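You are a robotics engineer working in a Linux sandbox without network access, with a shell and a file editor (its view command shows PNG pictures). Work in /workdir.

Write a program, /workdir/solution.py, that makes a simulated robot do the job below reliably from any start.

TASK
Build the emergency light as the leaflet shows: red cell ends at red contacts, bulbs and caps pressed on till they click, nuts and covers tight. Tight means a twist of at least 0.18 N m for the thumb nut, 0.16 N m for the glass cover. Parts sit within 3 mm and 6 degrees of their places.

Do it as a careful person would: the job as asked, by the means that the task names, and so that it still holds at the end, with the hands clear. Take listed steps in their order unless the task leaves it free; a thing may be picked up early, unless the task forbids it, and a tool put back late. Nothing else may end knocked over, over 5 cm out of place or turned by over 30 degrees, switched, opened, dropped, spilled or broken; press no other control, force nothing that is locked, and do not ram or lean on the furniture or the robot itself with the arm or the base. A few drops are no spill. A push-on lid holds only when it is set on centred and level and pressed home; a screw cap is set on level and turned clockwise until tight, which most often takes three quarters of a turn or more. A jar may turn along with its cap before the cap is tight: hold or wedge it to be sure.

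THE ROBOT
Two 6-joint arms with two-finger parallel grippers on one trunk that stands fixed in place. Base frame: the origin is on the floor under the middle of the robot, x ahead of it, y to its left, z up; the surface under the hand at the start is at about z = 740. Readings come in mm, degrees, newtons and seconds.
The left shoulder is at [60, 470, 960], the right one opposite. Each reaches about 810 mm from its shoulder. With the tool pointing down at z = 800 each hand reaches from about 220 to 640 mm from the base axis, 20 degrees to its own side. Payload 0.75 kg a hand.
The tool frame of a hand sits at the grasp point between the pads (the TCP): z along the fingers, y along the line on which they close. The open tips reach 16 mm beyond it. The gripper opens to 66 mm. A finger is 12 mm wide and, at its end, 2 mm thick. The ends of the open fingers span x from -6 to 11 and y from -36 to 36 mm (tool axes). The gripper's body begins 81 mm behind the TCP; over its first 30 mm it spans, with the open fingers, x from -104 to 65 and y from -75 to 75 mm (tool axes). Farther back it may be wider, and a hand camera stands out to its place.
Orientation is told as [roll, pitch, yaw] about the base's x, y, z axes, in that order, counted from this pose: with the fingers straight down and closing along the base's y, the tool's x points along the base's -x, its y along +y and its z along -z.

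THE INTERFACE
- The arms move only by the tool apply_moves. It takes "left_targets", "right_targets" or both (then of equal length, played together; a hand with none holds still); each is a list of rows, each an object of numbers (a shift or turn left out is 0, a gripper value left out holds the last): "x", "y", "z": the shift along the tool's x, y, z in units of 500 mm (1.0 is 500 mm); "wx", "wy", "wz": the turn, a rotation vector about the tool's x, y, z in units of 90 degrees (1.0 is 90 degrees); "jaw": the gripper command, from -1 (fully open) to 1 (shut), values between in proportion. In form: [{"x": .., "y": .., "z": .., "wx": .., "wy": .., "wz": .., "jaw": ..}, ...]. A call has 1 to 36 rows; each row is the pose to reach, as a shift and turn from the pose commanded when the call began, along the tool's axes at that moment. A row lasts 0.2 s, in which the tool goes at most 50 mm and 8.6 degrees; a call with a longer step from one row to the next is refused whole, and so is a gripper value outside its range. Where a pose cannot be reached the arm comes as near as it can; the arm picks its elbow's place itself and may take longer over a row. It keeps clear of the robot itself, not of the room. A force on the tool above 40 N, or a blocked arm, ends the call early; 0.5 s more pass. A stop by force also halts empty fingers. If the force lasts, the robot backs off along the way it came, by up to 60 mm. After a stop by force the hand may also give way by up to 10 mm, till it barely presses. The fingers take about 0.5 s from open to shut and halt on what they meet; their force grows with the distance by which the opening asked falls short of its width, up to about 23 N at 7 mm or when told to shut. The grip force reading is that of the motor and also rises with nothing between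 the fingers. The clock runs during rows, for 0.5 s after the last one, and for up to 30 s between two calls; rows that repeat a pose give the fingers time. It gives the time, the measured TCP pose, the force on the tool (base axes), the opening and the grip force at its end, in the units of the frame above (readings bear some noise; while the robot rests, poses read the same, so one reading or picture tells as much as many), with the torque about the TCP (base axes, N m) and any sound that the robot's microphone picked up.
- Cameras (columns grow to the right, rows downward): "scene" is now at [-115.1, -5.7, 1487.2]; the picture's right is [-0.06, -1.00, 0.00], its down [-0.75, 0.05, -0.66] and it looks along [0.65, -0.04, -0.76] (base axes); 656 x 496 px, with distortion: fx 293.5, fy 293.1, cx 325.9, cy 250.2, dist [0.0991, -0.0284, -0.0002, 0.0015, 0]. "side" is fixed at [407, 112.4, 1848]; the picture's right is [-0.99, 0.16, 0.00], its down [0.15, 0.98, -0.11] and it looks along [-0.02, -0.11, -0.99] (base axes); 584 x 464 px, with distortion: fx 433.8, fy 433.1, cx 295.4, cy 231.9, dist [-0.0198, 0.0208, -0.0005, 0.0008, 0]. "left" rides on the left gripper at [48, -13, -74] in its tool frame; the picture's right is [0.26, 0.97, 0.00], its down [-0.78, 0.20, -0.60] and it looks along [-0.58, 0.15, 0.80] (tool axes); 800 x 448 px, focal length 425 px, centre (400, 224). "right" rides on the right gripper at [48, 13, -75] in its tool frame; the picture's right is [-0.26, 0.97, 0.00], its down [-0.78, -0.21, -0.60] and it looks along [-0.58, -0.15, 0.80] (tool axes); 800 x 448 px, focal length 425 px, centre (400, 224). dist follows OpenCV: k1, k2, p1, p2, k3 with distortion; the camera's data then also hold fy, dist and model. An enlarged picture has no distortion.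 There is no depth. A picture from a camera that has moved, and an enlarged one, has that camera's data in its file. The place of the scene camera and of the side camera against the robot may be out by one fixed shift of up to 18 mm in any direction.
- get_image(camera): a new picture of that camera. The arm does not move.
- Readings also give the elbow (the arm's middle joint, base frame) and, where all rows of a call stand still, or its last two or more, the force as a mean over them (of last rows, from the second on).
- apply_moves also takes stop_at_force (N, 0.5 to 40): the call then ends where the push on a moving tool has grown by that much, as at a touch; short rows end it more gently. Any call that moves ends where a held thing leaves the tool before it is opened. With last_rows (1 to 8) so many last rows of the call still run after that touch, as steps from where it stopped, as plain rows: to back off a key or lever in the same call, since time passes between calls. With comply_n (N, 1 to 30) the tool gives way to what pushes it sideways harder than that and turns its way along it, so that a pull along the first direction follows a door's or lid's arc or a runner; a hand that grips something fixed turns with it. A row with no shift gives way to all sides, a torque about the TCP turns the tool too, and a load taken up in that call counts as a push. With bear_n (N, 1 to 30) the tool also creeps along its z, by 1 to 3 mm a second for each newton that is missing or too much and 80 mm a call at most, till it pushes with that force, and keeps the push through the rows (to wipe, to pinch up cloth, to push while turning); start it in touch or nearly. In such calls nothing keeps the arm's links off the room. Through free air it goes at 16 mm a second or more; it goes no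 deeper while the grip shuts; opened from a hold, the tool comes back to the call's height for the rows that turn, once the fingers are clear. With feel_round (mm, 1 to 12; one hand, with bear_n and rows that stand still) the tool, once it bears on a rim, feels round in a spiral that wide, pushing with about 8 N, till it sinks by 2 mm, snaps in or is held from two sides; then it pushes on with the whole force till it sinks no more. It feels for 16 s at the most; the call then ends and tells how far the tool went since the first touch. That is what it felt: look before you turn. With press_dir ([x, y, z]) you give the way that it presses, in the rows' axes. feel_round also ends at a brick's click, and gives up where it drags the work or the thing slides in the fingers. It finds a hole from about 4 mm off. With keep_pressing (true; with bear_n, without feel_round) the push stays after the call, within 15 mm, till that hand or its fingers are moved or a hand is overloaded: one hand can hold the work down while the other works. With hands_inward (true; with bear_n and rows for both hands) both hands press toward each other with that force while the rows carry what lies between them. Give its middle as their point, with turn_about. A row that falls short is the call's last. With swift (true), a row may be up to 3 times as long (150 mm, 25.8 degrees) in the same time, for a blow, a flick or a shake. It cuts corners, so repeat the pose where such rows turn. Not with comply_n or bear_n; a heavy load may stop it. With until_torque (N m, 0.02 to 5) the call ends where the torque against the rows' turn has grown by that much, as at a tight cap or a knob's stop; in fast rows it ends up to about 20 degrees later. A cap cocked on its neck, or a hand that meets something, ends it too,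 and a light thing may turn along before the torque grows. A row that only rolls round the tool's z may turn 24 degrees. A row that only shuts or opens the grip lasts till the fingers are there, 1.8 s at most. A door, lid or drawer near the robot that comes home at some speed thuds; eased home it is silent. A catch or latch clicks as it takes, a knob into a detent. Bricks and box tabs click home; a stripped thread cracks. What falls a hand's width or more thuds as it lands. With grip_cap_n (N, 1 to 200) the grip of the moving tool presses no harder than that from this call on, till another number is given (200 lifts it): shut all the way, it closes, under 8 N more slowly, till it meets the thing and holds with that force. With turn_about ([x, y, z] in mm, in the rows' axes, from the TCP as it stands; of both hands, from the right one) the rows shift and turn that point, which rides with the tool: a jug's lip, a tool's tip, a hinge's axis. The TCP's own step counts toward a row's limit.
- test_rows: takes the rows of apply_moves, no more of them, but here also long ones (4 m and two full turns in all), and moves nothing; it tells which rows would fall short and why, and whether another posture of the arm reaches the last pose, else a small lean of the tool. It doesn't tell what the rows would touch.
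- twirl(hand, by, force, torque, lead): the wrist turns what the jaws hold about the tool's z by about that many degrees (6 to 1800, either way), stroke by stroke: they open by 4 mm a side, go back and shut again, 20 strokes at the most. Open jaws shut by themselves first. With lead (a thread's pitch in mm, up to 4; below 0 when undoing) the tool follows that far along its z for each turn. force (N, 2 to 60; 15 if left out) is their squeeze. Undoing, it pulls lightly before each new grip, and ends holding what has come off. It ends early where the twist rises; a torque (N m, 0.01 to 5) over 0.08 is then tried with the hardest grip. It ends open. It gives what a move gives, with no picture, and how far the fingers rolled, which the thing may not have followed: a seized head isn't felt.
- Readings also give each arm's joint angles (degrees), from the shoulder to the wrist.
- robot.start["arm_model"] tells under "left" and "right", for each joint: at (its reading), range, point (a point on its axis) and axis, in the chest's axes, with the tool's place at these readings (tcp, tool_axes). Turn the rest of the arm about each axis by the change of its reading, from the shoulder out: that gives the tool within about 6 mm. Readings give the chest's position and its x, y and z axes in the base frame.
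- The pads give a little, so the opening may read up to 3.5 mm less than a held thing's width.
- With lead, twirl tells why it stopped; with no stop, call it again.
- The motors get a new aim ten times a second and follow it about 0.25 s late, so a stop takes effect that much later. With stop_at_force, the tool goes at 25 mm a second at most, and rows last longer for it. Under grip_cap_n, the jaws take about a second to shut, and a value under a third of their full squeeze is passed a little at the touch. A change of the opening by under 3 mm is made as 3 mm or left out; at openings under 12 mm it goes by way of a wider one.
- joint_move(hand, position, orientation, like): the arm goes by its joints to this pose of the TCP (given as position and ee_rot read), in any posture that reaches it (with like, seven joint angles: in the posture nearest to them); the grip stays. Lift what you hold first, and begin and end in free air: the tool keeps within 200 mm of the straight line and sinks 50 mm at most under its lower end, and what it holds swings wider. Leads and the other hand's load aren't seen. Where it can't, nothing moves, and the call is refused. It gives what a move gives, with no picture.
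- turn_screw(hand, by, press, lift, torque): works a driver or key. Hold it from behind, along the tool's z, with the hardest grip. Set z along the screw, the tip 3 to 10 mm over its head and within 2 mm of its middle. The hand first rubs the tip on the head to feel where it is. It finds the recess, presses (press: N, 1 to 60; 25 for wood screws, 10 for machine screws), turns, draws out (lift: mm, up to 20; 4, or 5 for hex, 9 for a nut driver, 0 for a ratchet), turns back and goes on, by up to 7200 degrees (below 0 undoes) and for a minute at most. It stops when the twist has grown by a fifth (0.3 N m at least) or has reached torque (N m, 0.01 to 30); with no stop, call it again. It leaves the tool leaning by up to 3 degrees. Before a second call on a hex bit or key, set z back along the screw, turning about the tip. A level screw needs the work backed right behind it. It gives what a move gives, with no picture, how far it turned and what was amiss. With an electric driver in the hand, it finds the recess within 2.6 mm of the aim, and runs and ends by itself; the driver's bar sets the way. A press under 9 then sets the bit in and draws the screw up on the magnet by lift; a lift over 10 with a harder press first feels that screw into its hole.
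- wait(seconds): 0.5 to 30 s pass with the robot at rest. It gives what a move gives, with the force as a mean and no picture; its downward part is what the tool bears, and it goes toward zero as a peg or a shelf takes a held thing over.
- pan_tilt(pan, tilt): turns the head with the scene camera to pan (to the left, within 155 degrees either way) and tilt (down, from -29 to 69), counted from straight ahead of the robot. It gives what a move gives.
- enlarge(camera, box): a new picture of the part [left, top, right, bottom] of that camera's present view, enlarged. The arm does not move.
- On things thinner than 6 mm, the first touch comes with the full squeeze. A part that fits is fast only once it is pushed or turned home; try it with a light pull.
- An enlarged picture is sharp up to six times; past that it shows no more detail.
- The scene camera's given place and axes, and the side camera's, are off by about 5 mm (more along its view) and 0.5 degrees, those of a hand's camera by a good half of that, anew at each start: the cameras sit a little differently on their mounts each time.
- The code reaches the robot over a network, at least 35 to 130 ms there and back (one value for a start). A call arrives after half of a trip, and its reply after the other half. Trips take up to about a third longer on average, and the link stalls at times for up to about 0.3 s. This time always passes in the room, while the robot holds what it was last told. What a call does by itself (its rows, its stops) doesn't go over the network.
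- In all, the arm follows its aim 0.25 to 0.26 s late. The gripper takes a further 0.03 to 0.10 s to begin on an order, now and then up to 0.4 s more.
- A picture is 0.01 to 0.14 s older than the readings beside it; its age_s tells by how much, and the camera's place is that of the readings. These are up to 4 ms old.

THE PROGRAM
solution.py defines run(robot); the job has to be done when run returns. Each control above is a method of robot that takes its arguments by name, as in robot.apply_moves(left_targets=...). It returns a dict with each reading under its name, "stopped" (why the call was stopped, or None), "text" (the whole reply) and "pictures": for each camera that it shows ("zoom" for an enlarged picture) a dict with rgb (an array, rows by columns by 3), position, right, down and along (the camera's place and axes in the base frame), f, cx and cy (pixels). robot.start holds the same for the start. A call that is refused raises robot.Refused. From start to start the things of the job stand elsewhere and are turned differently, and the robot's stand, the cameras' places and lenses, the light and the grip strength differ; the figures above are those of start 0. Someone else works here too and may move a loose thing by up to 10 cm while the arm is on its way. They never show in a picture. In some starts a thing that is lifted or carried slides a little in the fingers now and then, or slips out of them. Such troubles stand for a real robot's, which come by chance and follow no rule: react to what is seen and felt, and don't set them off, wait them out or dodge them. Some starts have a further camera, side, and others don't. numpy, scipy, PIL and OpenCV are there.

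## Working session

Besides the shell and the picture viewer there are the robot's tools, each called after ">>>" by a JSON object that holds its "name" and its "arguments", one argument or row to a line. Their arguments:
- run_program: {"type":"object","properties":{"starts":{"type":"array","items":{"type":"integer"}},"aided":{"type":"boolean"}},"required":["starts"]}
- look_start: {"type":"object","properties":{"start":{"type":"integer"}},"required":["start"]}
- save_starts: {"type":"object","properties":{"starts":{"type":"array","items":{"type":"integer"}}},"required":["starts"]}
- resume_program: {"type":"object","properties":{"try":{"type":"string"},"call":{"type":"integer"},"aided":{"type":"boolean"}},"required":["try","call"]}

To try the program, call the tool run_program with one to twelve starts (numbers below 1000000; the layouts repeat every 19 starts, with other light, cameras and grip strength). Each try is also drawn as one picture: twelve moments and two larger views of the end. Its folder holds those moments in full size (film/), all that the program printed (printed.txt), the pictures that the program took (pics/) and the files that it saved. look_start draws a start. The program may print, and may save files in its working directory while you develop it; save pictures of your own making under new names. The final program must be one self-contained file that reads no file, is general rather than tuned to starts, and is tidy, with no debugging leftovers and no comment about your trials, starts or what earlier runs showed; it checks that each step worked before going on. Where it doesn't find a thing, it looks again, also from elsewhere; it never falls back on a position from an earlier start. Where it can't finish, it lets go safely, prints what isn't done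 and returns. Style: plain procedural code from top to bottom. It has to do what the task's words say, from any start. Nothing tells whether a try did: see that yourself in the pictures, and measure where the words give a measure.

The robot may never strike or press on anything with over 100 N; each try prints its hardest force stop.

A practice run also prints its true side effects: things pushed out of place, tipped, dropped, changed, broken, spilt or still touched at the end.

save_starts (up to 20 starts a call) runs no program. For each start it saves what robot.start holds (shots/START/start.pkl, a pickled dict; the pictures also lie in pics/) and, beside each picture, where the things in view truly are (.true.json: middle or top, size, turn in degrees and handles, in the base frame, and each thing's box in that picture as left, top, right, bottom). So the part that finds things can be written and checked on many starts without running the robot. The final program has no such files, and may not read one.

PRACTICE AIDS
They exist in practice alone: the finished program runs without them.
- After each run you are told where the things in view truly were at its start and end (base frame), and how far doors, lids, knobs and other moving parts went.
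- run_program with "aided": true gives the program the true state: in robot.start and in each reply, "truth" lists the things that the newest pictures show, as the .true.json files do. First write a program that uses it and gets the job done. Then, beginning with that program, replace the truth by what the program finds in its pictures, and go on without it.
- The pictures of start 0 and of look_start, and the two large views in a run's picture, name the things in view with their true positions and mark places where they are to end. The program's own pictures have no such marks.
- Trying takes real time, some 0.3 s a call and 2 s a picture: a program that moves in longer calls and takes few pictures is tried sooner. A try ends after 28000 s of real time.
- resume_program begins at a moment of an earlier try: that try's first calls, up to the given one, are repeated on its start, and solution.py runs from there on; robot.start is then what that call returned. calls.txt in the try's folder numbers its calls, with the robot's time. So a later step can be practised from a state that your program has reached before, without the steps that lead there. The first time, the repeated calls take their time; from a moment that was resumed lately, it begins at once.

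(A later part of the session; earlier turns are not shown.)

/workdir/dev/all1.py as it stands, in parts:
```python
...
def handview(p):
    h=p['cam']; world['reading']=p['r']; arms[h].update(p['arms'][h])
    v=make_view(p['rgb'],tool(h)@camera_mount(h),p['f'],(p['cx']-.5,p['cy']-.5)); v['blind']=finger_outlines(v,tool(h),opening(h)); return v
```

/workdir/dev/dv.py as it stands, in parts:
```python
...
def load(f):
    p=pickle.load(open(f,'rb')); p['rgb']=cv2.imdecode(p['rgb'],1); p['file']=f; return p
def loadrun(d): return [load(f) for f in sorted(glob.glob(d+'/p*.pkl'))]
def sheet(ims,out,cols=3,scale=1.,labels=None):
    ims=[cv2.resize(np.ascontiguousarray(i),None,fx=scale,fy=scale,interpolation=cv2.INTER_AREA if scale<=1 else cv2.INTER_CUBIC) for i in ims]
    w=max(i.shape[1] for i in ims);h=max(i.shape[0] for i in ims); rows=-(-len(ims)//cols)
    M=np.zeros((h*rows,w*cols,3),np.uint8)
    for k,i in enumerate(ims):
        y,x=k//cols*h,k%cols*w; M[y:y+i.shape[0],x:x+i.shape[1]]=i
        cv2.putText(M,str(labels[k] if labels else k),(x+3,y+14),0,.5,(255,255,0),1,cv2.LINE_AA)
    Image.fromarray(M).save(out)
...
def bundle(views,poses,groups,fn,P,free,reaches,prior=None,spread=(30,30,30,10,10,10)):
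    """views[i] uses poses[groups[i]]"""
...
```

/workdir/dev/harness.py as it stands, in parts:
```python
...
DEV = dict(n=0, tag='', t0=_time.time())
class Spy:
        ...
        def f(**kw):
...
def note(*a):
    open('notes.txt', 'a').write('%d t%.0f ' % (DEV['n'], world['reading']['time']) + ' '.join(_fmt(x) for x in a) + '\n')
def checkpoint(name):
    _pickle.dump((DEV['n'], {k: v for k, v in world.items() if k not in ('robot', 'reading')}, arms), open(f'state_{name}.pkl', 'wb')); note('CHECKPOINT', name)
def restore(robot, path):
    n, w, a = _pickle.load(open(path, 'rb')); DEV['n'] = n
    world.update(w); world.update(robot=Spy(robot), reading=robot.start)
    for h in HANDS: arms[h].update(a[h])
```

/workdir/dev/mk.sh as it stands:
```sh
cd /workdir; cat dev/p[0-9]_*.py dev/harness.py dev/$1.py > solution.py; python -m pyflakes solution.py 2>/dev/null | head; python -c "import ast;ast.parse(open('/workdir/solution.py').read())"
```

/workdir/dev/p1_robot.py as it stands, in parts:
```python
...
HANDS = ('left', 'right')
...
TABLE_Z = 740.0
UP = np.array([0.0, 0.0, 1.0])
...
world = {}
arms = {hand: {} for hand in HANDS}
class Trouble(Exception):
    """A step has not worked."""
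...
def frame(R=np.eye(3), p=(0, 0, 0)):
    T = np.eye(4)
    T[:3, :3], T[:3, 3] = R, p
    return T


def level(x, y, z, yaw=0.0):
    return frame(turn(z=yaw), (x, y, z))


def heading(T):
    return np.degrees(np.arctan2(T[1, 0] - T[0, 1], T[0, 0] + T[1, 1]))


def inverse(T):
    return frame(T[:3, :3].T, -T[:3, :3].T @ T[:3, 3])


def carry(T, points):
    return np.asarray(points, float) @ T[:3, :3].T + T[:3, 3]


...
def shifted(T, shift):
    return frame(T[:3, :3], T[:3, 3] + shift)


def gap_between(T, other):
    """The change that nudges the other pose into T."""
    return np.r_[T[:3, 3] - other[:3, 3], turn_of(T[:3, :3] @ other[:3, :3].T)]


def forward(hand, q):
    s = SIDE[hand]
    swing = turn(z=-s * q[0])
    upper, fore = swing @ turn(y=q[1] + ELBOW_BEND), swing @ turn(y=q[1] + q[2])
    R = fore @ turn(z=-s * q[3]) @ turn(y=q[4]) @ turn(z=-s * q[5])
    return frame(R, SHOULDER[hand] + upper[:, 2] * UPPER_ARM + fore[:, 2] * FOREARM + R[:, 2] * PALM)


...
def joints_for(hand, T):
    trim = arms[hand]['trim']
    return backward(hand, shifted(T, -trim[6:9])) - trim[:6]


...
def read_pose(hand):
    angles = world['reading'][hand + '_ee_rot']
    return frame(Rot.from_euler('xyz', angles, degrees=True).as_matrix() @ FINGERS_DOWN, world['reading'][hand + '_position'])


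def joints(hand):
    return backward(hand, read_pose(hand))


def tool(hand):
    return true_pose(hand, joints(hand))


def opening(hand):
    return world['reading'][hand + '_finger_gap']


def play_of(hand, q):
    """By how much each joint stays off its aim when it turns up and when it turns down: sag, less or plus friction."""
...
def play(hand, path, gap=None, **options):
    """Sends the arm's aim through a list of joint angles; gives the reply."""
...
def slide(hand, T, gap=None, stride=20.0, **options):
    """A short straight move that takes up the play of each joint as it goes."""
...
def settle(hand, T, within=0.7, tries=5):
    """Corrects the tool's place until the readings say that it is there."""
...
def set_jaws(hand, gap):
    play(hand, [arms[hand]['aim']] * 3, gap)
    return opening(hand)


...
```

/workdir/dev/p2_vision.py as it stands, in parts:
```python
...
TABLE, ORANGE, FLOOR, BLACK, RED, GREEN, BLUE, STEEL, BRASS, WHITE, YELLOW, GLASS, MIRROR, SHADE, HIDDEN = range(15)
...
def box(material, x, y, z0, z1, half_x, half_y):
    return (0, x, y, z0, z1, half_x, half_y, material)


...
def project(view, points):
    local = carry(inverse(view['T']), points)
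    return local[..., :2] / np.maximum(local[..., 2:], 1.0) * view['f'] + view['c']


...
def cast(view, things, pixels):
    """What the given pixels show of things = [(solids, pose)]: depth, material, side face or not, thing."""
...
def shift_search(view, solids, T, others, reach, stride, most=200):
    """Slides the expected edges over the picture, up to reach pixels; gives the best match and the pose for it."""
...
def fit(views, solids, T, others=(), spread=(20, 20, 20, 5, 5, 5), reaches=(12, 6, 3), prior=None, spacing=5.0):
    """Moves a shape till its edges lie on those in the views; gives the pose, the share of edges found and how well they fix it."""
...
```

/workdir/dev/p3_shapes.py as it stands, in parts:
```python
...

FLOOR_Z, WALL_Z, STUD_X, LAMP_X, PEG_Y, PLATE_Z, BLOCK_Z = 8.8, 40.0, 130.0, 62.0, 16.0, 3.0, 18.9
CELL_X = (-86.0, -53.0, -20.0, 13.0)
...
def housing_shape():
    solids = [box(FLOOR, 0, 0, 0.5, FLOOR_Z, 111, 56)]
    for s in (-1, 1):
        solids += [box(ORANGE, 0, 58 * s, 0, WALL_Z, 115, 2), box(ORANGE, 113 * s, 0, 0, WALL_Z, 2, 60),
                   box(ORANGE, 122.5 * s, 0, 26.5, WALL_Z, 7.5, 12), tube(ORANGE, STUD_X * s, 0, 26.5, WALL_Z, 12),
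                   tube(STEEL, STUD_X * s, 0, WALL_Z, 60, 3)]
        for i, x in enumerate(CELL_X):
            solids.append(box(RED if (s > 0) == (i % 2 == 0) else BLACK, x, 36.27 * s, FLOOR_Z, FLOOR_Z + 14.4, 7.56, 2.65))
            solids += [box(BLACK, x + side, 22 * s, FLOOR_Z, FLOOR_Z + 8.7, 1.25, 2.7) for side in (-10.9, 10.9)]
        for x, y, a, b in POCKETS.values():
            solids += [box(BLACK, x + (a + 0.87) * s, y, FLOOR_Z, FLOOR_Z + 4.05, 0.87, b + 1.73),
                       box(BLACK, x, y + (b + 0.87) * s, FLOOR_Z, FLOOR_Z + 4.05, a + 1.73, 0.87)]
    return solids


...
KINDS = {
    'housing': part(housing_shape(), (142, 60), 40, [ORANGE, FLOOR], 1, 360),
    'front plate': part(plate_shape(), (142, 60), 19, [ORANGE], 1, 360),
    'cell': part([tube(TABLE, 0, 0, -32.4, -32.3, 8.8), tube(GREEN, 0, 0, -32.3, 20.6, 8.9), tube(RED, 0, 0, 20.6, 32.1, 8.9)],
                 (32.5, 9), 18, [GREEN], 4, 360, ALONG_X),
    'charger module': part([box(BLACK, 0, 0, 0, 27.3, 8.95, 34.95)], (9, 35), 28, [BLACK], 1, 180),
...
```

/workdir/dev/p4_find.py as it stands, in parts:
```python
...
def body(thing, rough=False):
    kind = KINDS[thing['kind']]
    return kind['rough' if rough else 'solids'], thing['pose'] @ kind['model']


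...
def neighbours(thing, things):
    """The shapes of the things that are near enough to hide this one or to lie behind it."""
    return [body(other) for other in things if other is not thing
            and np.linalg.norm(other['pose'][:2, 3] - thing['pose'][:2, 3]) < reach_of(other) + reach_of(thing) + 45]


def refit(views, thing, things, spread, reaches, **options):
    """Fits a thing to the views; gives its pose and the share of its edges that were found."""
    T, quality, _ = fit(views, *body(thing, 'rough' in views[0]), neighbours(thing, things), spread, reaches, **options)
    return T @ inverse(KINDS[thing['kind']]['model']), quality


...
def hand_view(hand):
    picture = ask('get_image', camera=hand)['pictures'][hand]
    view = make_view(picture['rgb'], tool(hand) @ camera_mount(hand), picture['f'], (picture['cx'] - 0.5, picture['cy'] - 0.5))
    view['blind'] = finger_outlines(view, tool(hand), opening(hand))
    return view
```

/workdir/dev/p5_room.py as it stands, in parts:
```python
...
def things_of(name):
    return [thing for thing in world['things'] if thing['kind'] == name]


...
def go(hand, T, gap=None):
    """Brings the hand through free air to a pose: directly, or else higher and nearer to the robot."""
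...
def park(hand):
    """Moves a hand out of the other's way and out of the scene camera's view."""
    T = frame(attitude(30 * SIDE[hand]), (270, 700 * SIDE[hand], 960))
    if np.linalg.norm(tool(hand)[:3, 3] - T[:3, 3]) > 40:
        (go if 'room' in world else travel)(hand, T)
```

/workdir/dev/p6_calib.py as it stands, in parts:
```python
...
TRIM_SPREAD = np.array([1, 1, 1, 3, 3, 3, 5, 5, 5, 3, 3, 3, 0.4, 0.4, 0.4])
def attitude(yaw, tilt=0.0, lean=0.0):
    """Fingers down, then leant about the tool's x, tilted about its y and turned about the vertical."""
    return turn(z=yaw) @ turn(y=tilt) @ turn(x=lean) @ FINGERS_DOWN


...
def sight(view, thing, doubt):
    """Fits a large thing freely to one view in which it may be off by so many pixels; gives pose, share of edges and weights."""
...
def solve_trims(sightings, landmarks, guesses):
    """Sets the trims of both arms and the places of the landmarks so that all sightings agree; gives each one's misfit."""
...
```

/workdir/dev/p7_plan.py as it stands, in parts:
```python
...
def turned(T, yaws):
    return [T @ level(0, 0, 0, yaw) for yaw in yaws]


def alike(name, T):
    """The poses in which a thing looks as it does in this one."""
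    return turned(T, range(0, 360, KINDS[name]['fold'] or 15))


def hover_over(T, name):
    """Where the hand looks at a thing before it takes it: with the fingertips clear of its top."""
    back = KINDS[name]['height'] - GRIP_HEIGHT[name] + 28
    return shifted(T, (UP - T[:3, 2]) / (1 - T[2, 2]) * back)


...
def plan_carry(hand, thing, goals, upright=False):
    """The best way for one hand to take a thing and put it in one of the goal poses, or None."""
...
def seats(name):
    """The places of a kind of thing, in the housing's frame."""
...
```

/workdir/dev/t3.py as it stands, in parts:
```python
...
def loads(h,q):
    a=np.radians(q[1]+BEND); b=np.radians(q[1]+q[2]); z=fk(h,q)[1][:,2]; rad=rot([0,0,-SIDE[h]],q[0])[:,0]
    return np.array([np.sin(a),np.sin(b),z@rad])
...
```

```bash
cd /workdir; cat > dev/p8_handle.py <<'E'


# ---------------------------------------------------------------- taking and placing

def levelled(T, z=None):
    return level(T[0, 3], T[1, 3], T[2, 3] if z is None else z, heading(T))


def locate(view, thing, doubt):
    """Fits a thing that stands within so many millimetres of its noted place; gives its pose and the share of edges found."""
    kind, others = KINDS[thing['kind']], neighbours(thing, world['things'])
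    reach = doubt * view['f'] / np.linalg.norm(thing['pose'][:3, 3] - view['T'][:3, 3])
    yaws = (0,) if not kind['fold'] else (-7, 0, 7, 180) if thing['kind'] == 'cell' else (-4, 0, 4)
    tries = [shift_search(view, kind['solids'], T @ kind['model'], others, reach, reach / 16) for T in turned(thing['pose'], yaws)]
    T, quality, _ = fit([view], kind['solids'], max(tries, key=lambda t: t[0])[1], others, (8, 8, 3 if thing['kind'] == 'cell' else 0.7, 0.5, 0.5, 8), (12, 8, 5, 3))
    return T @ inverse(kind['model']), quality


def check_grip(hand, view):
    """Fits the held thing to a view of the hand's camera, and notes how it sits in the fingers."""
    arm = arms[hand]
    thing, kind = arm['held'], KINDS[arm['held']['kind']]
    thing['pose'] = tool(hand) @ arm['grip']
    pose, quality = refit([view], thing, world['things'], (2, 2, 1, 1.5, 1.5, 1.5), (14, 9, 5, 3))
    note('in hand', quality, gap_between(inverse(tool(hand)) @ pose, arm['grip']))
    if quality > 0.4:
        thing['pose'], arm['grip'] = pose, inverse(tool(hand)) @ pose
    return quality


def take(thing, plan):
    hand, name = plan['hand'], thing['kind']
    on_thing = inverse(thing['pose']) @ plan['pick']
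    go(hand, hover_over(plan['pick'], name), min(plan['gap'] + 20, 66))
    pose, quality = locate(hand_view(hand), thing, 18)
    note('hover', name, quality, gap_between(pose, thing['pose']))
    if quality < 0.5:
        raise Trouble(f'the {name} is not where it was')
    thing['pose'] = levelled(pose)
    T = thing['pose'] @ on_thing
    above = shifted(T, (KINDS[name]['height'] - GRIP_HEIGHT[name] + 12) * UP)
    slide(hand, above, plan['gap'])
    settle(hand, above, 1.5, 3)
    note('above', gap_between(tool(hand), above))
    slide(hand, T)
    note('down', gap_between(tool(hand), T))
    settle(hand, T, 1.0, 3)
    note('settled', gap_between(tool(hand), T))
    set_jaws(hand, 0)
    note('closed', opening(hand), plan['width'], gap_between(tool(hand), T), world['reading'][hand + '_gripper_force'])
    grip = inverse(plan['grip'])
    miss = (inverse(tool(hand)) @ T)[:3, 3]
    arms[hand].update(held=thing, grip=shifted(grip, miss * (1, 0, 1)))
    slide(hand, shifted(tool(hand), 42 * UP))
    note('lifted', opening(hand), world['reading']['stopped'])
    check_grip(hand, hand_view(hand))


def move_work(T):
    """Notes a new pose of the housing, and of all that sits in it."""
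    for thing in world['things']:
        if 'seat' in thing:
            thing['pose'] = T @ thing['seat']


def check_work(view):
    """Fits the housing, or the plate once it covers the housing, to a hand's view."""
    support = [thing for thing in things_of('housing') + things_of('front plate') if 'seat' in thing][-1]
    prior = levelled(support['pose'], TABLE_Z + support['seat'][2, 3])
    pose, quality = refit([view], support, world['things'], (6, 6, 2, 0.6, 0.6, 3), (16, 10, 6, 3), prior=prior)
    note('work', quality, gap_between(pose, support['pose']))
    if quality > 0.5:
        move_work(pose @ inverse(support['seat']))
    return quality


def tool_for(hand, goal):
    """The tool's pose that brings the held thing to the goal; round things may stay turned as they are."""
    thing, grip = arms[hand]['held'], arms[hand]['grip']
    return goal @ inverse(grip)


def bring_over(hand, seat, height, within, looks):
    """Holds the thing at a height over its seat, as told by pictures that show both."""
    housing = things_of('housing')[0]
    for _ in range(looks):
        view = hand_view(hand)
        arms[hand]['held']['pose'] = tool(hand) @ arms[hand]['grip']
        if check_work(view) < 0.5:
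            raise Trouble('the housing is not where it was')
        check_grip(hand, view)
        T = tool_for(hand, shifted(housing['pose'] @ seat, height * UP))
        miss = gap_between(tool(hand) @ arms[hand]['grip'], T @ arms[hand]['grip'])
        note('over', height, miss)
        if np.linalg.norm(miss[:2]) < within and abs(miss[2]) < 3:
            return
        slide(hand, T)
        settle(hand, T, within, 3)
E
cat >> dev/harness.py <<'E'
def tell(hand, what=''):
    r = world['reading']; note(what, 'F', np.array(r[hand + '_wrist_force']), 'M', np.array(r[hand + '_torque']) * 100, 'gap', r[hand + '_finger_gap'], r['stopped'], '|', ' '.join(l for l in r['text'].split('\n') if not l.startswith(('left_', 'right_', 'time', 'chest', 'head')))[:260])
def truth_of(hand, thing):
    hand_view(hand); T = [t for t in DEV.get('truth') or [] if thing['kind'] in t['name']]; H = [t for t in DEV.get('truth') or [] if 'housing' in t['name']]
    if T and H:
        t = min(T, key=lambda t: np.linalg.norm(np.array(t['centre']) - thing['pose'][:3, 3])); Hp = level(*H[0]['centre'][:2], 740, H[0]['yaw'])
        note('TRUTH', thing['kind'], carry(inverse(Hp), t['centre']), 'foot', t['foot_top_z'][0] - 740, t['foot_top_z'][1] - 740, 'yaw', t['yaw'] - H[0]['yaw'], 'tilt', t['tilt'])
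E
cat > dev/e11.py <<'E'
def run(robot):
    restore(robot,'/workdir/runs/015_start0/state_bearings.pkl')
    H=things_of('housing')[0]; H['seat']=np.eye(4)
    for name,seat in [('cell',s) for s in seats('cell')]+[('charger module',seats('charger module')[0])]:
        G=H['pose']@seat
        P=[(plan_carry(h,t,alike(name,G)),t) for h in HANDS for t in things_of(name) if 'seat' not in t]
        plan,t=min([p for p in P if p[0]],key=lambda p:p[0]['cost']); h=plan['hand']; seat=inverse(H['pose'])@plan['goal']
        note('=====',name,h,plan['cost'],joints_for(h,plan['pick']),joints_for(h,plan['goal']@plan['grip']))
        take(t,plan)
        go(h,tool_for(h,shifted(H['pose']@seat,50*UP)))
        entry=14.4 if name=='cell' else 4
        bring_over(h,seat,entry+4,2,1)
        bring_over(h,seat,entry+4,.6,3)
        T=tool_for(h,H['pose']@seat)
        slide(h,shifted(T,-2*UP),stride=8); note('in',gap_between(tool(h),T)); tell(h)
        settle(h,shifted(T,-2*UP),1,2); note('in',gap_between(tool(h),T)); tell(h)
        if gap_between(tool(h),T)[2]>1.5:
            play(h,[arms[h]['aim']]*3,bear_n=10,feel_round=4,press_dir=(-tool(h)[2,:3]).tolist()); note('felt',gap_between(tool(h),T)); tell(h)
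        set_jaws(h,plan['width']+6); arms[h]['held']=None; t.update(seat=seat,pose=H['pose']@seat); note('open',opening(h),gap_between(tool(h),T))
        slide(h,shifted(T,45*UP)); truth_of(h,t)
        note('seen',*[f(x) for f,x in zip((lambda p:gap_between(p,t['pose']),float),refit([hand_view(h)],t,world['things'],(4,4,4,5,5,5),(12,8,5,3)))])
    checkpoint('cells')
E
sh dev/mk.sh e11
```

```text
(no output)
```

>>> {"name": "resume_program", "arguments": {
  "try": "015_start0",
  "call": 45,
  "aided": true
}}

```text
start 0: the program crashed; ended at 237 s after 99 calls; force stops 0; side effects: none; picture: runs/017_start0/film.png
truly, at the start (base frame, mm): emergency light housing middle [493.0, -6.0, 770.0], turned -102.0 degrees; battery cell middle [331.0, 426.0, 749.0], turned 174.0 degrees; battery cell middle [500.0, 296.0, 754.0], turned 0.0 degrees; battery cell middle [500.0, 254.0, 754.0], turned 0.0 degrees; battery cell middle [341.0, 189.0, 749.0], turned -2.0 degrees; charger module middle [246.0, 323.0, 754.0], turned -158.0 degrees; mains terminal middle [286.0, 251.0, 749.0], turned -81.0 degrees; surge module middle [566.0, 391.0, 752.0], turned 28.0 degrees; front plate middle [280.0, -9.0, 765.0], turned -88.0 degrees; spot reflector middle [345.0, -327.0, 757.0], turned -176.0 degrees; spot reflector middle [535.0, -324.0, 757.0], turned 98.0 degrees; thumb nut middle [269.0, 176.0, 752.0], turned 88.0 degrees; spot bulb middle [363.0, -193.0, 753.0], turned -20.0 degrees; glass cover middle [487.0, -219.0, 760.0], turned -73.0 degrees; thumb nut middle [325.0, 338.0, 752.0], turned 99.0 degrees; spot bulb middle [269.0, -227.0, 753.0], turned -85.0 degrees
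truly, at the end (base frame, mm): emergency light housing middle [493.0, -6.0, 770.0], turned -102.0 degrees; battery cell middle [503.0, 46.0, 761.0], turned 168.0 degrees; battery cell middle [510.0, 78.0, 761.0], turned -12.0 degrees; battery cell middle [500.0, 254.0, 754.0], turned 0.0 degrees; battery cell middle [497.0, 14.0, 761.0], turned -12.0 degrees; charger module middle [246.0, 323.0, 754.0], turned -158.0 degrees; mains terminal middle [286.0, 251.0, 749.0], turned -81.0 degrees; surge module middle [566.0, 391.0, 752.0], turned 28.0 degrees; front plate middle [280.0, -9.0, 765.0], turned -88.0 degrees; spot reflector middle [345.0, -327.0, 757.0], turned -176.0 degrees; spot reflector middle [535.0, -324.0, 757.0], turned 98.0 degrees; thumb nut middle [269.0, 176.0, 752.0], turned 88.0 degrees; spot bulb middle [363.0, -193.0, 753.0], turned -20.0 degrees; glass cover middle [487.0, -219.0, 760.0], turned -73.0 degrees; thumb nut middle [325.0, 338.0, 752.0], turned 99.0 degrees; spot bulb middle [269.0, -227.0, 753.0], turned -85.0 degrees
Traceback (most recent call last):
  File "solution.py", line 1163, in run
    plan,t=min([p for p in P if p[0]],key=lambda p:p[0]['cost']); h=plan['hand']; seat=inverse(H['pose'])@plan['goal']
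           ~~~^^^^^^^^^^^^^^^^^^^^^^^^^^^^^^^^^^^^^^^^^^^^^^^^^^
ValueError: min() iterable argument is empty
```

```bash
cd /workdir; cut -c1-200 runs/017_start0/notes.txt
```

```text
45 t131 ===== cell left 3.07 [22.6 37.5 94.6 -4.9 41.6 27.6] [42.1 60.0 47.5 -4.5 66.6 33.2]
47 t135 hover cell 0.93 [-0.7 0.1 0.7 -0.0 -0.0 -0.3]
48 t136 above [0.4 -0.1 -0.5 -0.1 -0.2 -0.2]
49 t138 down [0.4 -0.6 -0.2 0.2 -0.1 -0.2]
49 t138 settled [0.4 -0.6 -0.2 0.2 -0.1 -0.2]
50 t139 closed 16.80 18 [0.5 -0.8 -0.3 0.2 -0.1 -0.2] 23.40
51 t140 lifted 16.80 None
52 t140 in hand 0.93 [-0.4 -0.2 -0.1 -0.0 0.1 -0.3]
52 t140 route 3 18.80
56 t145 work 0.96 [-0.2 -0.7 1.4 0.3 0.1 0.0]
56 t145 in hand 0.59 [-0.0 -0.1 -0.1 -0.0 -0.0 -0.1]
56 t145 over 18.40 [1.8 1.5 28.8 -0.4 0.0 0.4]
60 t148 work 0.86 [-0.1 0.0 -0.2 0.0 -0.0 -0.1]
60 t148 in hand 0.53 [0.1 0.1 -0.1 -0.0 0.0 -0.1]
60 t148 over 18.40 [-1.6 0.1 -1.9 0.0 0.4 -0.1]
65 t153 work 0.85 [0.3 0.1 -0.1 0.0 -0.0 0.1]
65 t153 in hand 0.54 [0.1 0.0 -0.0 -0.0 0.1 -0.1]
65 t153 over 18.40 [-1.9 0.6 -1.7 0.3 0.5 -0.3]
70 t157 work 0.85 [-0.2 -0.2 0.1 -0.1 -0.0 -0.1]
70 t157 in hand 0.46 [0.0 -0.1 -0.1 0.0 0.1 0.0]
70 t157 over 18.40 [-0.8 0.5 0.5 0.2 0.3 -0.1]
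75 t163 in [0.0 0.1 0.3 -0.2 -0.3 0.2]
75 t163  F [3.7 -3.3 7.4] M [29.0 44.0 -2.0] gap 16.80 None | left joints allow a turn about the tool's z of: [200.0, -140.0]
76 t164 in [0.0 0.3 -2.0 0.0 -0.0 0.2]
76 t164  F [-17.3 15.4 9.1] M [-24.0 -28.0 -4.0] gap 16.80 None | left joints allow a turn about the tool's z of: [200.0, -140.0]
77 t166 open 23.80 [-0.8 -1.8 -1.5 -0.2 -0.1 0.2]
79 t168 TRUTH cell [-85.7 -0.8 21.0] foot 12.00 30.00 yaw 90.00 tilt 0
80 t168 seen [-0.5 0.0 -2.3 0.0 0.1 0.2] 0.94
80 t168 ===== cell left 3.26 [10.2 14.5 142.4 -3.6 16.2 11.0] [44.9 66.9 33.4 -4.8 74.2 35.5]
80 t168 route 3 22.04
84 t174 hover cell 0.82 [2.0 1.7 -1.1 0.0 0.0 -1.3]
86 t176 above [0.7 0.1 -0.0 -0.0 -0.1 0.1]
87 t178 down [1.3 -0.8 -0.3 -0.0 0.0 0.2]
90 t181 settled [-1.4 0.2 -0.3 0.2 0.3 -0.0]
91 t182 closed 16.80 18 [-1.1 -0.0 0.7 -0.1 0.2 -0.2] 23.20
92 t184 lifted 16.80 None
93 t184 in hand 0.86 [-0.7 -0.4 -0.1 0.0 0.6 0.3]
93 t184 route 3 23.38
97 t189 work 0.95 [-0.4 0.4 0.1 -0.0 0.1 0.1]
97 t189 in hand 0.91 [0.3 0.1 -0.2 -0.0 0.4 -0.2]
97 t189 over 18.40 [-2.5 -0.3 27.9 0.2 0.7 0.0]
102 t194 work 0.92 [0.0 -0.1 0.0 -0.0 -0.0 0.0]
102 t194 in hand 0.89 [0.1 0.0 -0.1 -0.0 0.2 -0.0]
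102 t194 over 18.40 [0.7 0.7 0.5 -0.2 0.2 -0.0]
107 t198 work 0.92 [0.1 0.2 0.1 0.0 -0.0 0.0]
107 t198 in hand 0.86 [0.0 0.0 -0.0 -0.0 0.0 -0.0]
107 t198 over 18.40 [-0.9 0.2 -0.1 0.2 0.1 -0.0]
112 t203 work 0.91 [0.0 0.3 -0.1 0.1 0.0 -0.1]
112 t203 in hand 0.88 [0.0 -0.0 -0.0 -0.0 0.1 -0.1]
112 t203 over 18.40 [1.8 -1.0 5.3 -0.1 -0.1 0.3]
117 t209 in [0.4 0.2 -0.3 0.2 -0.1 -0.1]
117 t209  F [-13.1 12.9 7.4] M [24.0 41.0 3.0] gap 16.80 None | left joints allow a turn about the tool's z of: [210.0, -130.0]
117 t209 in [0.4 0.2 -0.3 0.2 -0.1 -0.1]
117 t209  F [-13.1 12.9 7.4] M [24.0 41.0 3.0] gap 16.80 None | left joints allow a turn about the tool's z of: [210.0, -130.0]
118 t211 open 23.80 [0.8 -0.2 0.7 0.1 -0.2 -0.1]
120 t212 TRUTH cell [-52.9 -1.0 21.0] foot 12.00 30.00 yaw 270.00 tilt 0
121 t212 seen [0.9 -0.1 -1.8 0.2 0.9 -0.2] 0.86
121 t212 ===== cell left 4.84 [51.2 26.8 118.4 -27.9 27.9 74.7] [49.1 65.3 37.6 -10.8 65.9 42.2]
121 t212 route 2 24
124 t216 hover cell 0.88 [1.8 1.0 -2.0 0.0 0.0 -0.7]
125 t218 above [-0.4 0.7 1.4 0.2 -0.1 -0.0]
126 t219 down [-1.2 -0.3 -1.4 -0.0 0.2 -0.1]
127 t220 settled [0.6 0.6 -1.0 0.0 -0.1 0.1]
128 t221 closed 16.80 18 [0.4 0.9 -0.8 0.1 -0.0 0.0] 22.80
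129 t223 lifted 16.80 None
130 t223 in hand 0.92 [-0.7 -0.6 0.2 -0.0 0.7 -0.1]
130 t223 route 2 23.27
133 t226 work 0.93 [-0.3 -0.1 0.1 -0.0 0.0 0.0]
133 t226 in hand 0.72 [0.2 0.1 0.1 -0.0 0.3 -0.1]
133 t226 over 18.40 [-2.5 -0.5 29.1 0.1 0.8 0.2]
135 t228 work 0.93 [0.1 -0.1 0.1 -0.1 -0.0 -0.0]
135 t228 in hand 0.64 [0.1 0.1 0.1 -0.1 -0.0 -0.2]
135 t228 over 18.40 [-0.9 1.2 -2.5 0.2 0.3 0.5]
139 t232 work 0.92 [0.1 0.2 -0.1 0.1 0.0 0.0]
139 t232 in hand 0.63 [0.0 0.1 0.1 -0.0 0.0 -0.1]
139 t232 over 18.40 [0.3 -0.4 -0.2 -0.3 -0.1 0.3]
140 t233 in [-0.4 0.3 -0.4 -0.1 0.1 -0.3]
140 t233  F [-9.1 9.6 6.7] M [35.0 30.0 8.0] gap 16.80 None | left joints allow a turn about the tool's z of: [210.0, -130.0]
140 t233 in [-0.4 0.3 -0.4 -0.1 0.1 -0.3]
140 t233  F [-9.1 9.6 6.7] M [35.0 30.0 8.0] gap 16.80 None | left joints allow a turn about the tool's z of: [210.0, -130.0]
141 t236 open 23.80 [-0.5 0.3 -0.4 0.0 0.1 -0.2]
143 t237 TRUTH cell [-20.4 -0.2 21.0] foot 12.00 30.00 yaw 90.00 tilt 1
144 t237 seen [-0.6 0.2 -1.5 0.2 1.0 -0.6] 0.94
```

```bash
cd /workdir; python - <<'E'
exec(open('dev/all1.py').read())
P={int(p['file'][-8:-4]):p for p in loadrun('runs/017_start0')}
print([t for t in P[144]['truth'] if 'cell' in t['name'] or 'hous' in t['name']][:3])
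sheet([P[k]['rgb'] for k in(47,70,80,144)],'v/a.png',2,1.)
E
```

```text
[{'name': 'emergency light housing', 'centre': [493.0, -6.0, 770.0], 'size': [284.0, 120.0, 60.0], 'yaw': -102.0, 'tilt': 0, 'foot_top_z': [740.0, 800.0]}, {'name': 'battery cell', 'centre': [503.0, 46.0, 761.0], 'size': [65.0, 18.0, 18.0], 'yaw': 168.0, 'tilt': 0, 'foot_top_z': [752.0, 770.0]}, {'name': 'battery cell', 'centre': [510.0, 78.0, 761.0], 'size': [65.0, 18.0, 18.0], 'yaw': -12.0, 'tilt': 0, 'foot_top_z': [752.0, 770.0]}]
```

View /workdir/v/a.png

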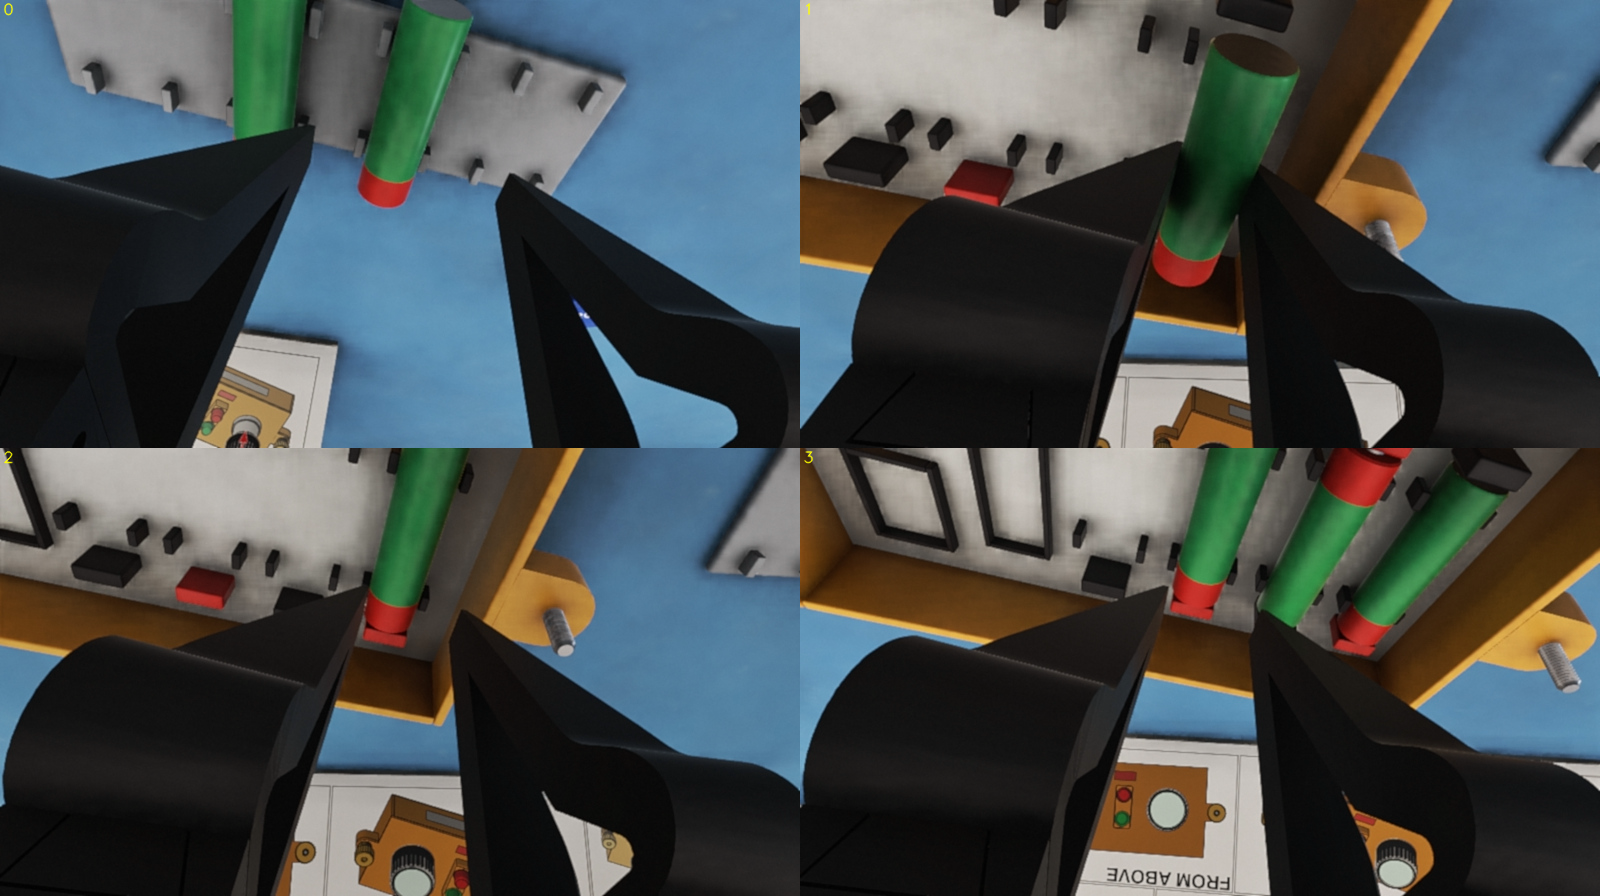

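```bash
cd /workdir; cat > dev/t17.py <<'E'
exec(open('dev/all1.py').read())
P={int(p['file'][-8:-4]):p for p in loadrun('runs/017_start0')}
n,W,A=pickle.load(open('runs/015_start0/state_bearings.pkl','rb')); world.update(W); H=things_of('housing')[0]
for k,m in((80,1),(121,2),(144,3)):
    v=handview(P[k]); cells=[dict(kind='cell',pose=H['pose']@s) for s in seats('cell')[:m]]
    T,q,_=fit([v],*body(H),[body(c) for c in cells],(9,9,9,3,3,3),(12,8,5,3,2))
    o='%d H z %.1f q %.2f'%(k,T[2,3],q)
    for c,s in zip(cells,seats('cell')):
        c['pose']=T@s
        p,q=refit([v],c,[dict(H,pose=T)]+cells,(5,5,5,1,1,3),(12,8,5,3,2)); o+=' | %s %.2f'%((inverse(T)@p)[:3,3],q)
    print(o)
# stud height and wall bottom from calibration pictures
Q=[p for p in loadrun('runs/015_start0') if p['cam']!='scene' and p['tag']=='']
for p in Q:
    for h in HANDS: p['arms'][h]['trim']=A[h]['trim']
V=[handview(p) for p in Q]; V=[v for v in V if fit([v],*body(H),(),(3,3,3,1,1,1),(8,5,3))[1]>.8]
base=KINDS['housing']['solids']
def fn(P):
    m=base.copy(); st=m[:,7]==STEEL; m[st,4]=P['stud']; m[st,5]=P['sr']
    w=(m[:,7]==ORANGE)&(m[:,3]==0); m[w,3]=P['bot']; m[0,3]=P['bot']+.5; return m
bundle(V,{i:H['pose'] for i in range(len(V))},range(len(V)),fn,dict(stud=58,sr=3,bot=0),['stud','sr','bot'],(8,5,3,2))
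ims=[]
for v in V[:12]:
    T=fit([v],*body(H),(),(3,3,3,1,1,1),(8,5,3))[0]
    for c in[(a*115,b*60,0) for a in(-1,1) for b in(-1,1)]:
        u=project(v,carry(T,c)).astype(int); e=carry(inverse(T),v['T'][:3,3])
        if 40<u[0]<760 and 40<u[1]<408 and (e[0]*np.sign(c[0])>150 or e[1]*np.sign(c[1])>120) and cast(v,[],u[None]*1.)[1][0]!=HIDDEN: ims.append(cv2.resize(v['rgb'][u[1]-40:u[1]+40,u[0]-40:u[0]+40],None,fx=3,fy=3,interpolation=cv2.INTER_CUBIC))
sheet(ims[:7],'v/a.png',7)
E
python dev/t17.py
```

```text
80 H z 741.4 q 0.97 | [-85.84   0.28   5.92] 0.94
121 H z 741.4 q 0.93 | [-86.4    0.01   6.4 ] 0.69 | [-53.5    1.44   6.  ] 0.83
144 H z 741.1 q 0.93 | [-86.58  -0.16   7.07] 0.78 | [-53.35   0.82   7.63] 0.84 | [-20.47  -0.15   7.31] 0.94
8 mad 0.189; 5 mad 0.183; 3 mad 0.176; 2 mad 0.172; 
stud=55.31?, sr=2.95, bot=-0.27
```

View /workdir/v/a.png

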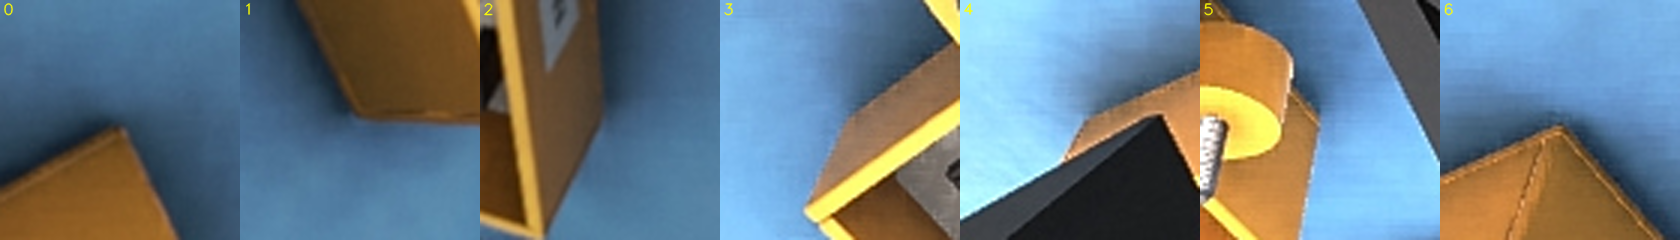

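```bash
cd /workdir; cat > dev/t18.py <<'E'
exec(open('dev/all1.py').read())
# free landmark heights in the calibration
for run in ('015_start0','015_start5'):
    n,W,A=pickle.load(open(f'runs/{run}/state_bearings.pkl','rb')); world.update(W); L=things_of('housing')+things_of('front plate')
    S=[]; parts={}
    for p in [p for p in loadrun('runs/'+run) if p['cam']!='scene']:
        for h in HANDS: p['arms'][h]['trim']=A[h]['trim']
        v=handview(p); h=p['cam']
        for k,t in enumerate(L):
            T,q,w=sight(v,t,20)
            if q>.7: S.append((h,joints(h),k,inverse(v['T'])@T,w))
    G=[t['pose'].copy() for t in L]
    for dz in(0,2,4,6):
        m=solve_trims(S,L,[shifted(G[0],dz*UP),G[1]]); print(run,dz,(m**2).sum().round(1),sum(((arms[h]['trim']/TRIM_SPREAD)**2).sum() for h in HANDS).round(1),L[0]['pose'][:2,3],L[1]['pose'][:2,3])
E
python dev/t18.py
```

```text
015_start0 0 121.1 14.1 [495.57  -5.45] [282.74  -8.65]
015_start0 2 37.0 13.8 [495.95  -5.58] [283.08  -8.78]
015_start0 4 33.5 13.8 [496.34  -5.76] [283.45  -8.9 ]
015_start0 6 110.2 14.3 [496.7   -5.91] [283.79  -8.97]
015_start5 0 96.2 8.7 [412.18  -0.65] [230.02 -52.82]
015_start5 2 35.3 8.4 [412.92  -0.77] [230.51 -52.8 ]
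015_start5 4 32.5 8.6 [413.71  -0.94] [231.04 -52.8 ]
015_start5 6 87.6 9.2 [414.46  -1.11] [231.52 -52.78]
```

```bash
cd /workdir; python - <<'E'
s=open('dev/p3_shapes.py').read()
s=s.replace("= 8.8, 40.0, 130.0","= 11.9, 43.1, 130.0").replace("box(FLOOR, 0, 0, 0.5,","box(FLOOR, 0, 0, 3.5,").replace("58 * s, 0, WALL_Z","58 * s, 3, WALL_Z").replace("113 * s, 0, 0, WALL_Z","113 * s, 0, 3, WALL_Z").replace("26.5, WALL_Z","29.6, WALL_Z").replace("WALL_Z, 60, 3)","WALL_Z, 59.5, 3)")
s=s.replace("(142, 60), 40,","(142, 60), 43,").replace("-32.3, 8.8)","-32.3, 8.9)").replace("20.6, 8.9)","20.6, 9)").replace("32.1, 8.9)","32.3, 9)")
open('dev/p3_shapes.py','w').write(s)
E
cat > dev/jl.py <<'E'
exec(open('/workdir/dev/all1.py').read())
def logs(run): return [json.loads(l) for l in open(f'/workdir/runs/{run}/log.jsonl')]
def jtable(run,h,a,b):
    L=[d for d in logs(run) if 'r' in d and 'left_position' in d['r']]
    for d,e in zip(L,L[1:]):
        if a<=d['n']<=b and d['name']=='apply_moves':
            world['reading']=d['r']; q=joints(h); aim=np.array(e['aim'][h]); print(d['n'],'q',q,'lag',q-aim,'p',read_pose(h)[:3,3].round(1))
    print('play',play_of(h,q))
E
python -c "
exec(open('dev/jl.py').read()); jtable('017_start0','left',55,76); jtable('017_start0','left',96,117)"
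```

```text
55 q [41.82 56.08 45.74 -4.1  72.16 32.38] lag [-0.16  0.65 -0.34  0.07  0.27 -0.23] p [513.9  82.2 818.4]
57 q [42.05 58.62 47.3  -4.5  68.97 32.83] lag [-0.27  0.46  0.31  0.2   0.12 -0.07] p [510.6  83.3 784.8]
58 q [42.16 58.69 46.95 -4.77 69.17 32.72] lag [-0.27  1.66  1.03 -0.02 -0.05  0.16] p [511.   82.5 785.9]
59 q [42.16 58.65 46.71 -4.29 69.16 32.33] lag [-0.26  2.36  1.1   0.09  0.03 -0.17] p [510.9  80.5 787.5]
61 q [42.2  58.64 46.13 -4.48 69.28 32.5 ] lag [-0.24  2.49  0.59  0.25  0.29 -0.25] p [512.9  79.1 790.7]
62 q [42.2  58.13 46.96 -4.81 68.68 32.64] lag [-0.18  2.11  0.49  0.03 -0.1  -0.15] p [513.3  80.1 791.8]
63 q [42.22 58.12 47.19 -4.4  68.57 32.73] lag [-0.1   0.2   1.31  0.03 -0.7   0.19] p [511.7  79.4 790.6]
64 q [42.2  58.75 46.48 -4.48 69.53 32.23] lag [-0.04  0.44  1.14  0.24 -0.23 -0.12] p [510.8  81.  787.6]
66 q [42.2  58.66 46.67 -4.84 69.16 32.66] lag [-0.01  2.19  0.23  0.09  0.24 -0.12] p [512.   81.4 787.7]
67 q [42.21 58.56 46.82 -4.53 69.05 32.77] lag [0.02 2.33 0.33 0.07 0.31 0.19] p [511.2  80.6 787.9]
68 q [42.23 58.59 46.48 -4.66 68.73 32.52] lag [0.08 2.43 0.35 0.15 0.05 0.13] p [513.3  78.9 789.6]
69 q [42.17 58.53 46.52 -4.57 69.4  32.32] lag [ 0.08  2.47 -0.03  0.28  0.23 -0.21] p [511.8  80.8 789.7]
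71 q [42.19 58.43 46.81 -4.86 69.15 32.36] lag [ 0.07  2.49 -0.13  0.09  0.62 -0.37] p [512.2  81.5 789.4]
72 q [42.19 57.77 48.17 -4.65 67.6  32.84] lag [ 0.08  1.86  1.13 -0.12 -0.54 -0.04] p [512.1  80.4 789.4]
73 q [42.16 58.15 47.06 -4.44 68.93 32.58] lag [ 0.06  0.3   1.29  0.13 -0.37  0.22] p [511.7  80.5 790.9]
74 q [42.19 58.68 46.3  -4.81 68.9  32.33] lag [0.05 0.58 0.69 0.01 0.13 0.04] p [513.9  79.6 789.6]
75 q [42.19 59.7  47.96 -4.82 66.08 32.94] lag [ 0.06 -0.25  0.84 -0.11 -0.37  0.04] p [512.6  80.5 771.1]
76 q [42.18 60.24 47.3  -4.82 66.55 32.92] lag [ 0.05 -0.29  0.93 -0.21 -0.4   0.37] p [512.6  80.7 768.8]
play (array([-0.1 ,  0.33,  0.1 , -0.2 , -0.22, -0.22]), array([0.1 , 2.3 , 0.8 , 0.15, 0.12, 0.18]))
96 q [45.24 61.48 35.16 -4.91 77.71 35.69] lag [ 0.21  0.22  1.75 -0.01 -0.38 -0.2 ] p [501.2  48.8 818.2]
98 q [45.17 62.78 38.65 -5.24 72.49 36.22] lag [ 0.19 -0.06  1.28  0.29 -0.6  -0.08] p [502.   50.1 787.1]
99 q [45.21 63.48 37.32 -5.81 73.52 36.27] lag [ 0.21  0.37  1.09 -0.14 -0.29  0.26] p [503.3  51.  786.7]
100 q [45.   63.34 37.67 -5.41 73.15 36.07] lag [ 0.03  2.34  0.46 -0.21  0.    0.24] p [503.9  51.5 786.3]
101 q [45.03 62.79 37.96 -5.21 72.78 35.92] lag [-0.22  2.09  1.17 -0.04 -0.48  0.05] p [504.4  49.7 790.6]
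103 q [45.11 62.76 37.96 -5.37 72.8  36.04] lag [-0.34  1.87  0.77  0.29 -0.19 -0.33] p [504.2  49.4 791. ]
104 q [45.48 62.75 37.94 -5.84 72.78 36.45] lag [-0.08  1.45  0.48 -0.02  0.02 -0.08] p [502.7  47.5 791.3]
105 q [45.31 62.72 38.66 -5.43 72.42 36.12] lag [ 0.15  1.08  0.96 -0.07 -0.23  0.06] p [501.7  49.2 787.7]
106 q [45.28 62.71 38.22 -5.64 72.78 36.22] lag [ 0.21  0.68  1.15 -0.08 -0.16 -0.01] p [502.9  49.3 790.2]
108 q [45.17 62.73 37.55 -5.62 72.56 36.14] lag [ 0.16  0.63  0.54 -0.16 -0.03 -0.03] p [506.3  47.6 793.8]
109 q [45.15 62.77 38.7  -5.28 72.34 36.03] lag [ 0.03  0.65  0.71  0.12 -0.35 -0.23] p [502.4  50.1 786.9]
110 q [45.15 62.82 38.57 -5.58 72.64 36.5 ] lag [-0.08  0.96  1.22  0.14 -0.33  0.09] p [502.7  51.2 787.1]
111 q [45.16 62.85 36.93 -5.63 73.56 36.19] lag [-0.14  1.54 -0.01  0.08  0.66  0.17] p [505.6  48.5 795.5]
113 q [45.17 62.76 38.54 -5.66 72.05 36.25] lag [-0.18  2.2   0.24  0.    0.17  0.43] p [504.4  49.5 788.2]
114 q [45.2  62.69 38.54 -5.53 72.38 35.93] lag [-0.18  2.26  0.99  0.04 -0.31  0.36] p [503.2  49.7 788.7]
115 q [45.23 62.75 37.71 -5.51 73.16 35.88] lag [-0.15  2.33  0.41  0.18  0.32  0.07] p [503.6  48.9 792.4]
116 q [45.2  62.72 38.22 -5.48 72.52 35.8 ] lag [-0.13  2.37  0.08  0.3   0.31 -0.28] p [503.7  49.  790.1]
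117 q [45.22 64.43 38.45 -5.87 70.7  36.12] lag [-0.11  0.3  -0.17  0.12  0.66 -0.39] p [504.3  49.6 771.5]
play (array([-0.1 ,  0.34,  0.1 , -0.2 , -0.22, -0.22]), array([0.1 , 2.36, 0.82, 0.15, 0.12, 0.18]))
```

```bash
cd /workdir; cat > dev/e12.py <<'E'
def run(robot):
    restore(robot,'/workdir/runs/015_start0/state_bearings.pkl')
    rng=np.random.default_rng(0)
    for h,T in (('left',frame(attitude(-12,-8),(510,80,840))),('right',frame(attitude(20,0),(400,-150,840)))):
        go(h,T); q0=arms[h]['aim'].copy()
        for name,mask in(('wrist',np.array([0,0,0,1,1,0.])),('all',np.array([.4,-1.6,-1,1,1,1.]))):
            for pat,prof in(('step',[-1.2,-1.2,0,0]),('ramp2',[-1.2,-1.2,-.6,0,0]),('ramp5',[-1.2,-1.2,-.9,-.6,-.4,-.2,0,0]),('dither',[1.2,-1,.8,-.65,.5,-.4,.3,-.2,0,0]),('dither2',[1.2,1.2,-.9,-.9,.6,.6,-.4,-.4,0,0])):
                L=[];P=[]
                for k in range(7):
                    a=q0+mask*rng.uniform(-.3,.3,6); play(h,[a+mask*p for p in prof]); L.append(joints(h)-a); P.append(read_pose(h)[:3,3]-forward(h,a)[:3,3])
                print(h,name,pat,'lag',np.mean(L,0),'sd',np.std(L,0),'pos sd',np.std(P,0))
        park(h)
E
sh dev/mk.sh e12
```

```text
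(no output)
```

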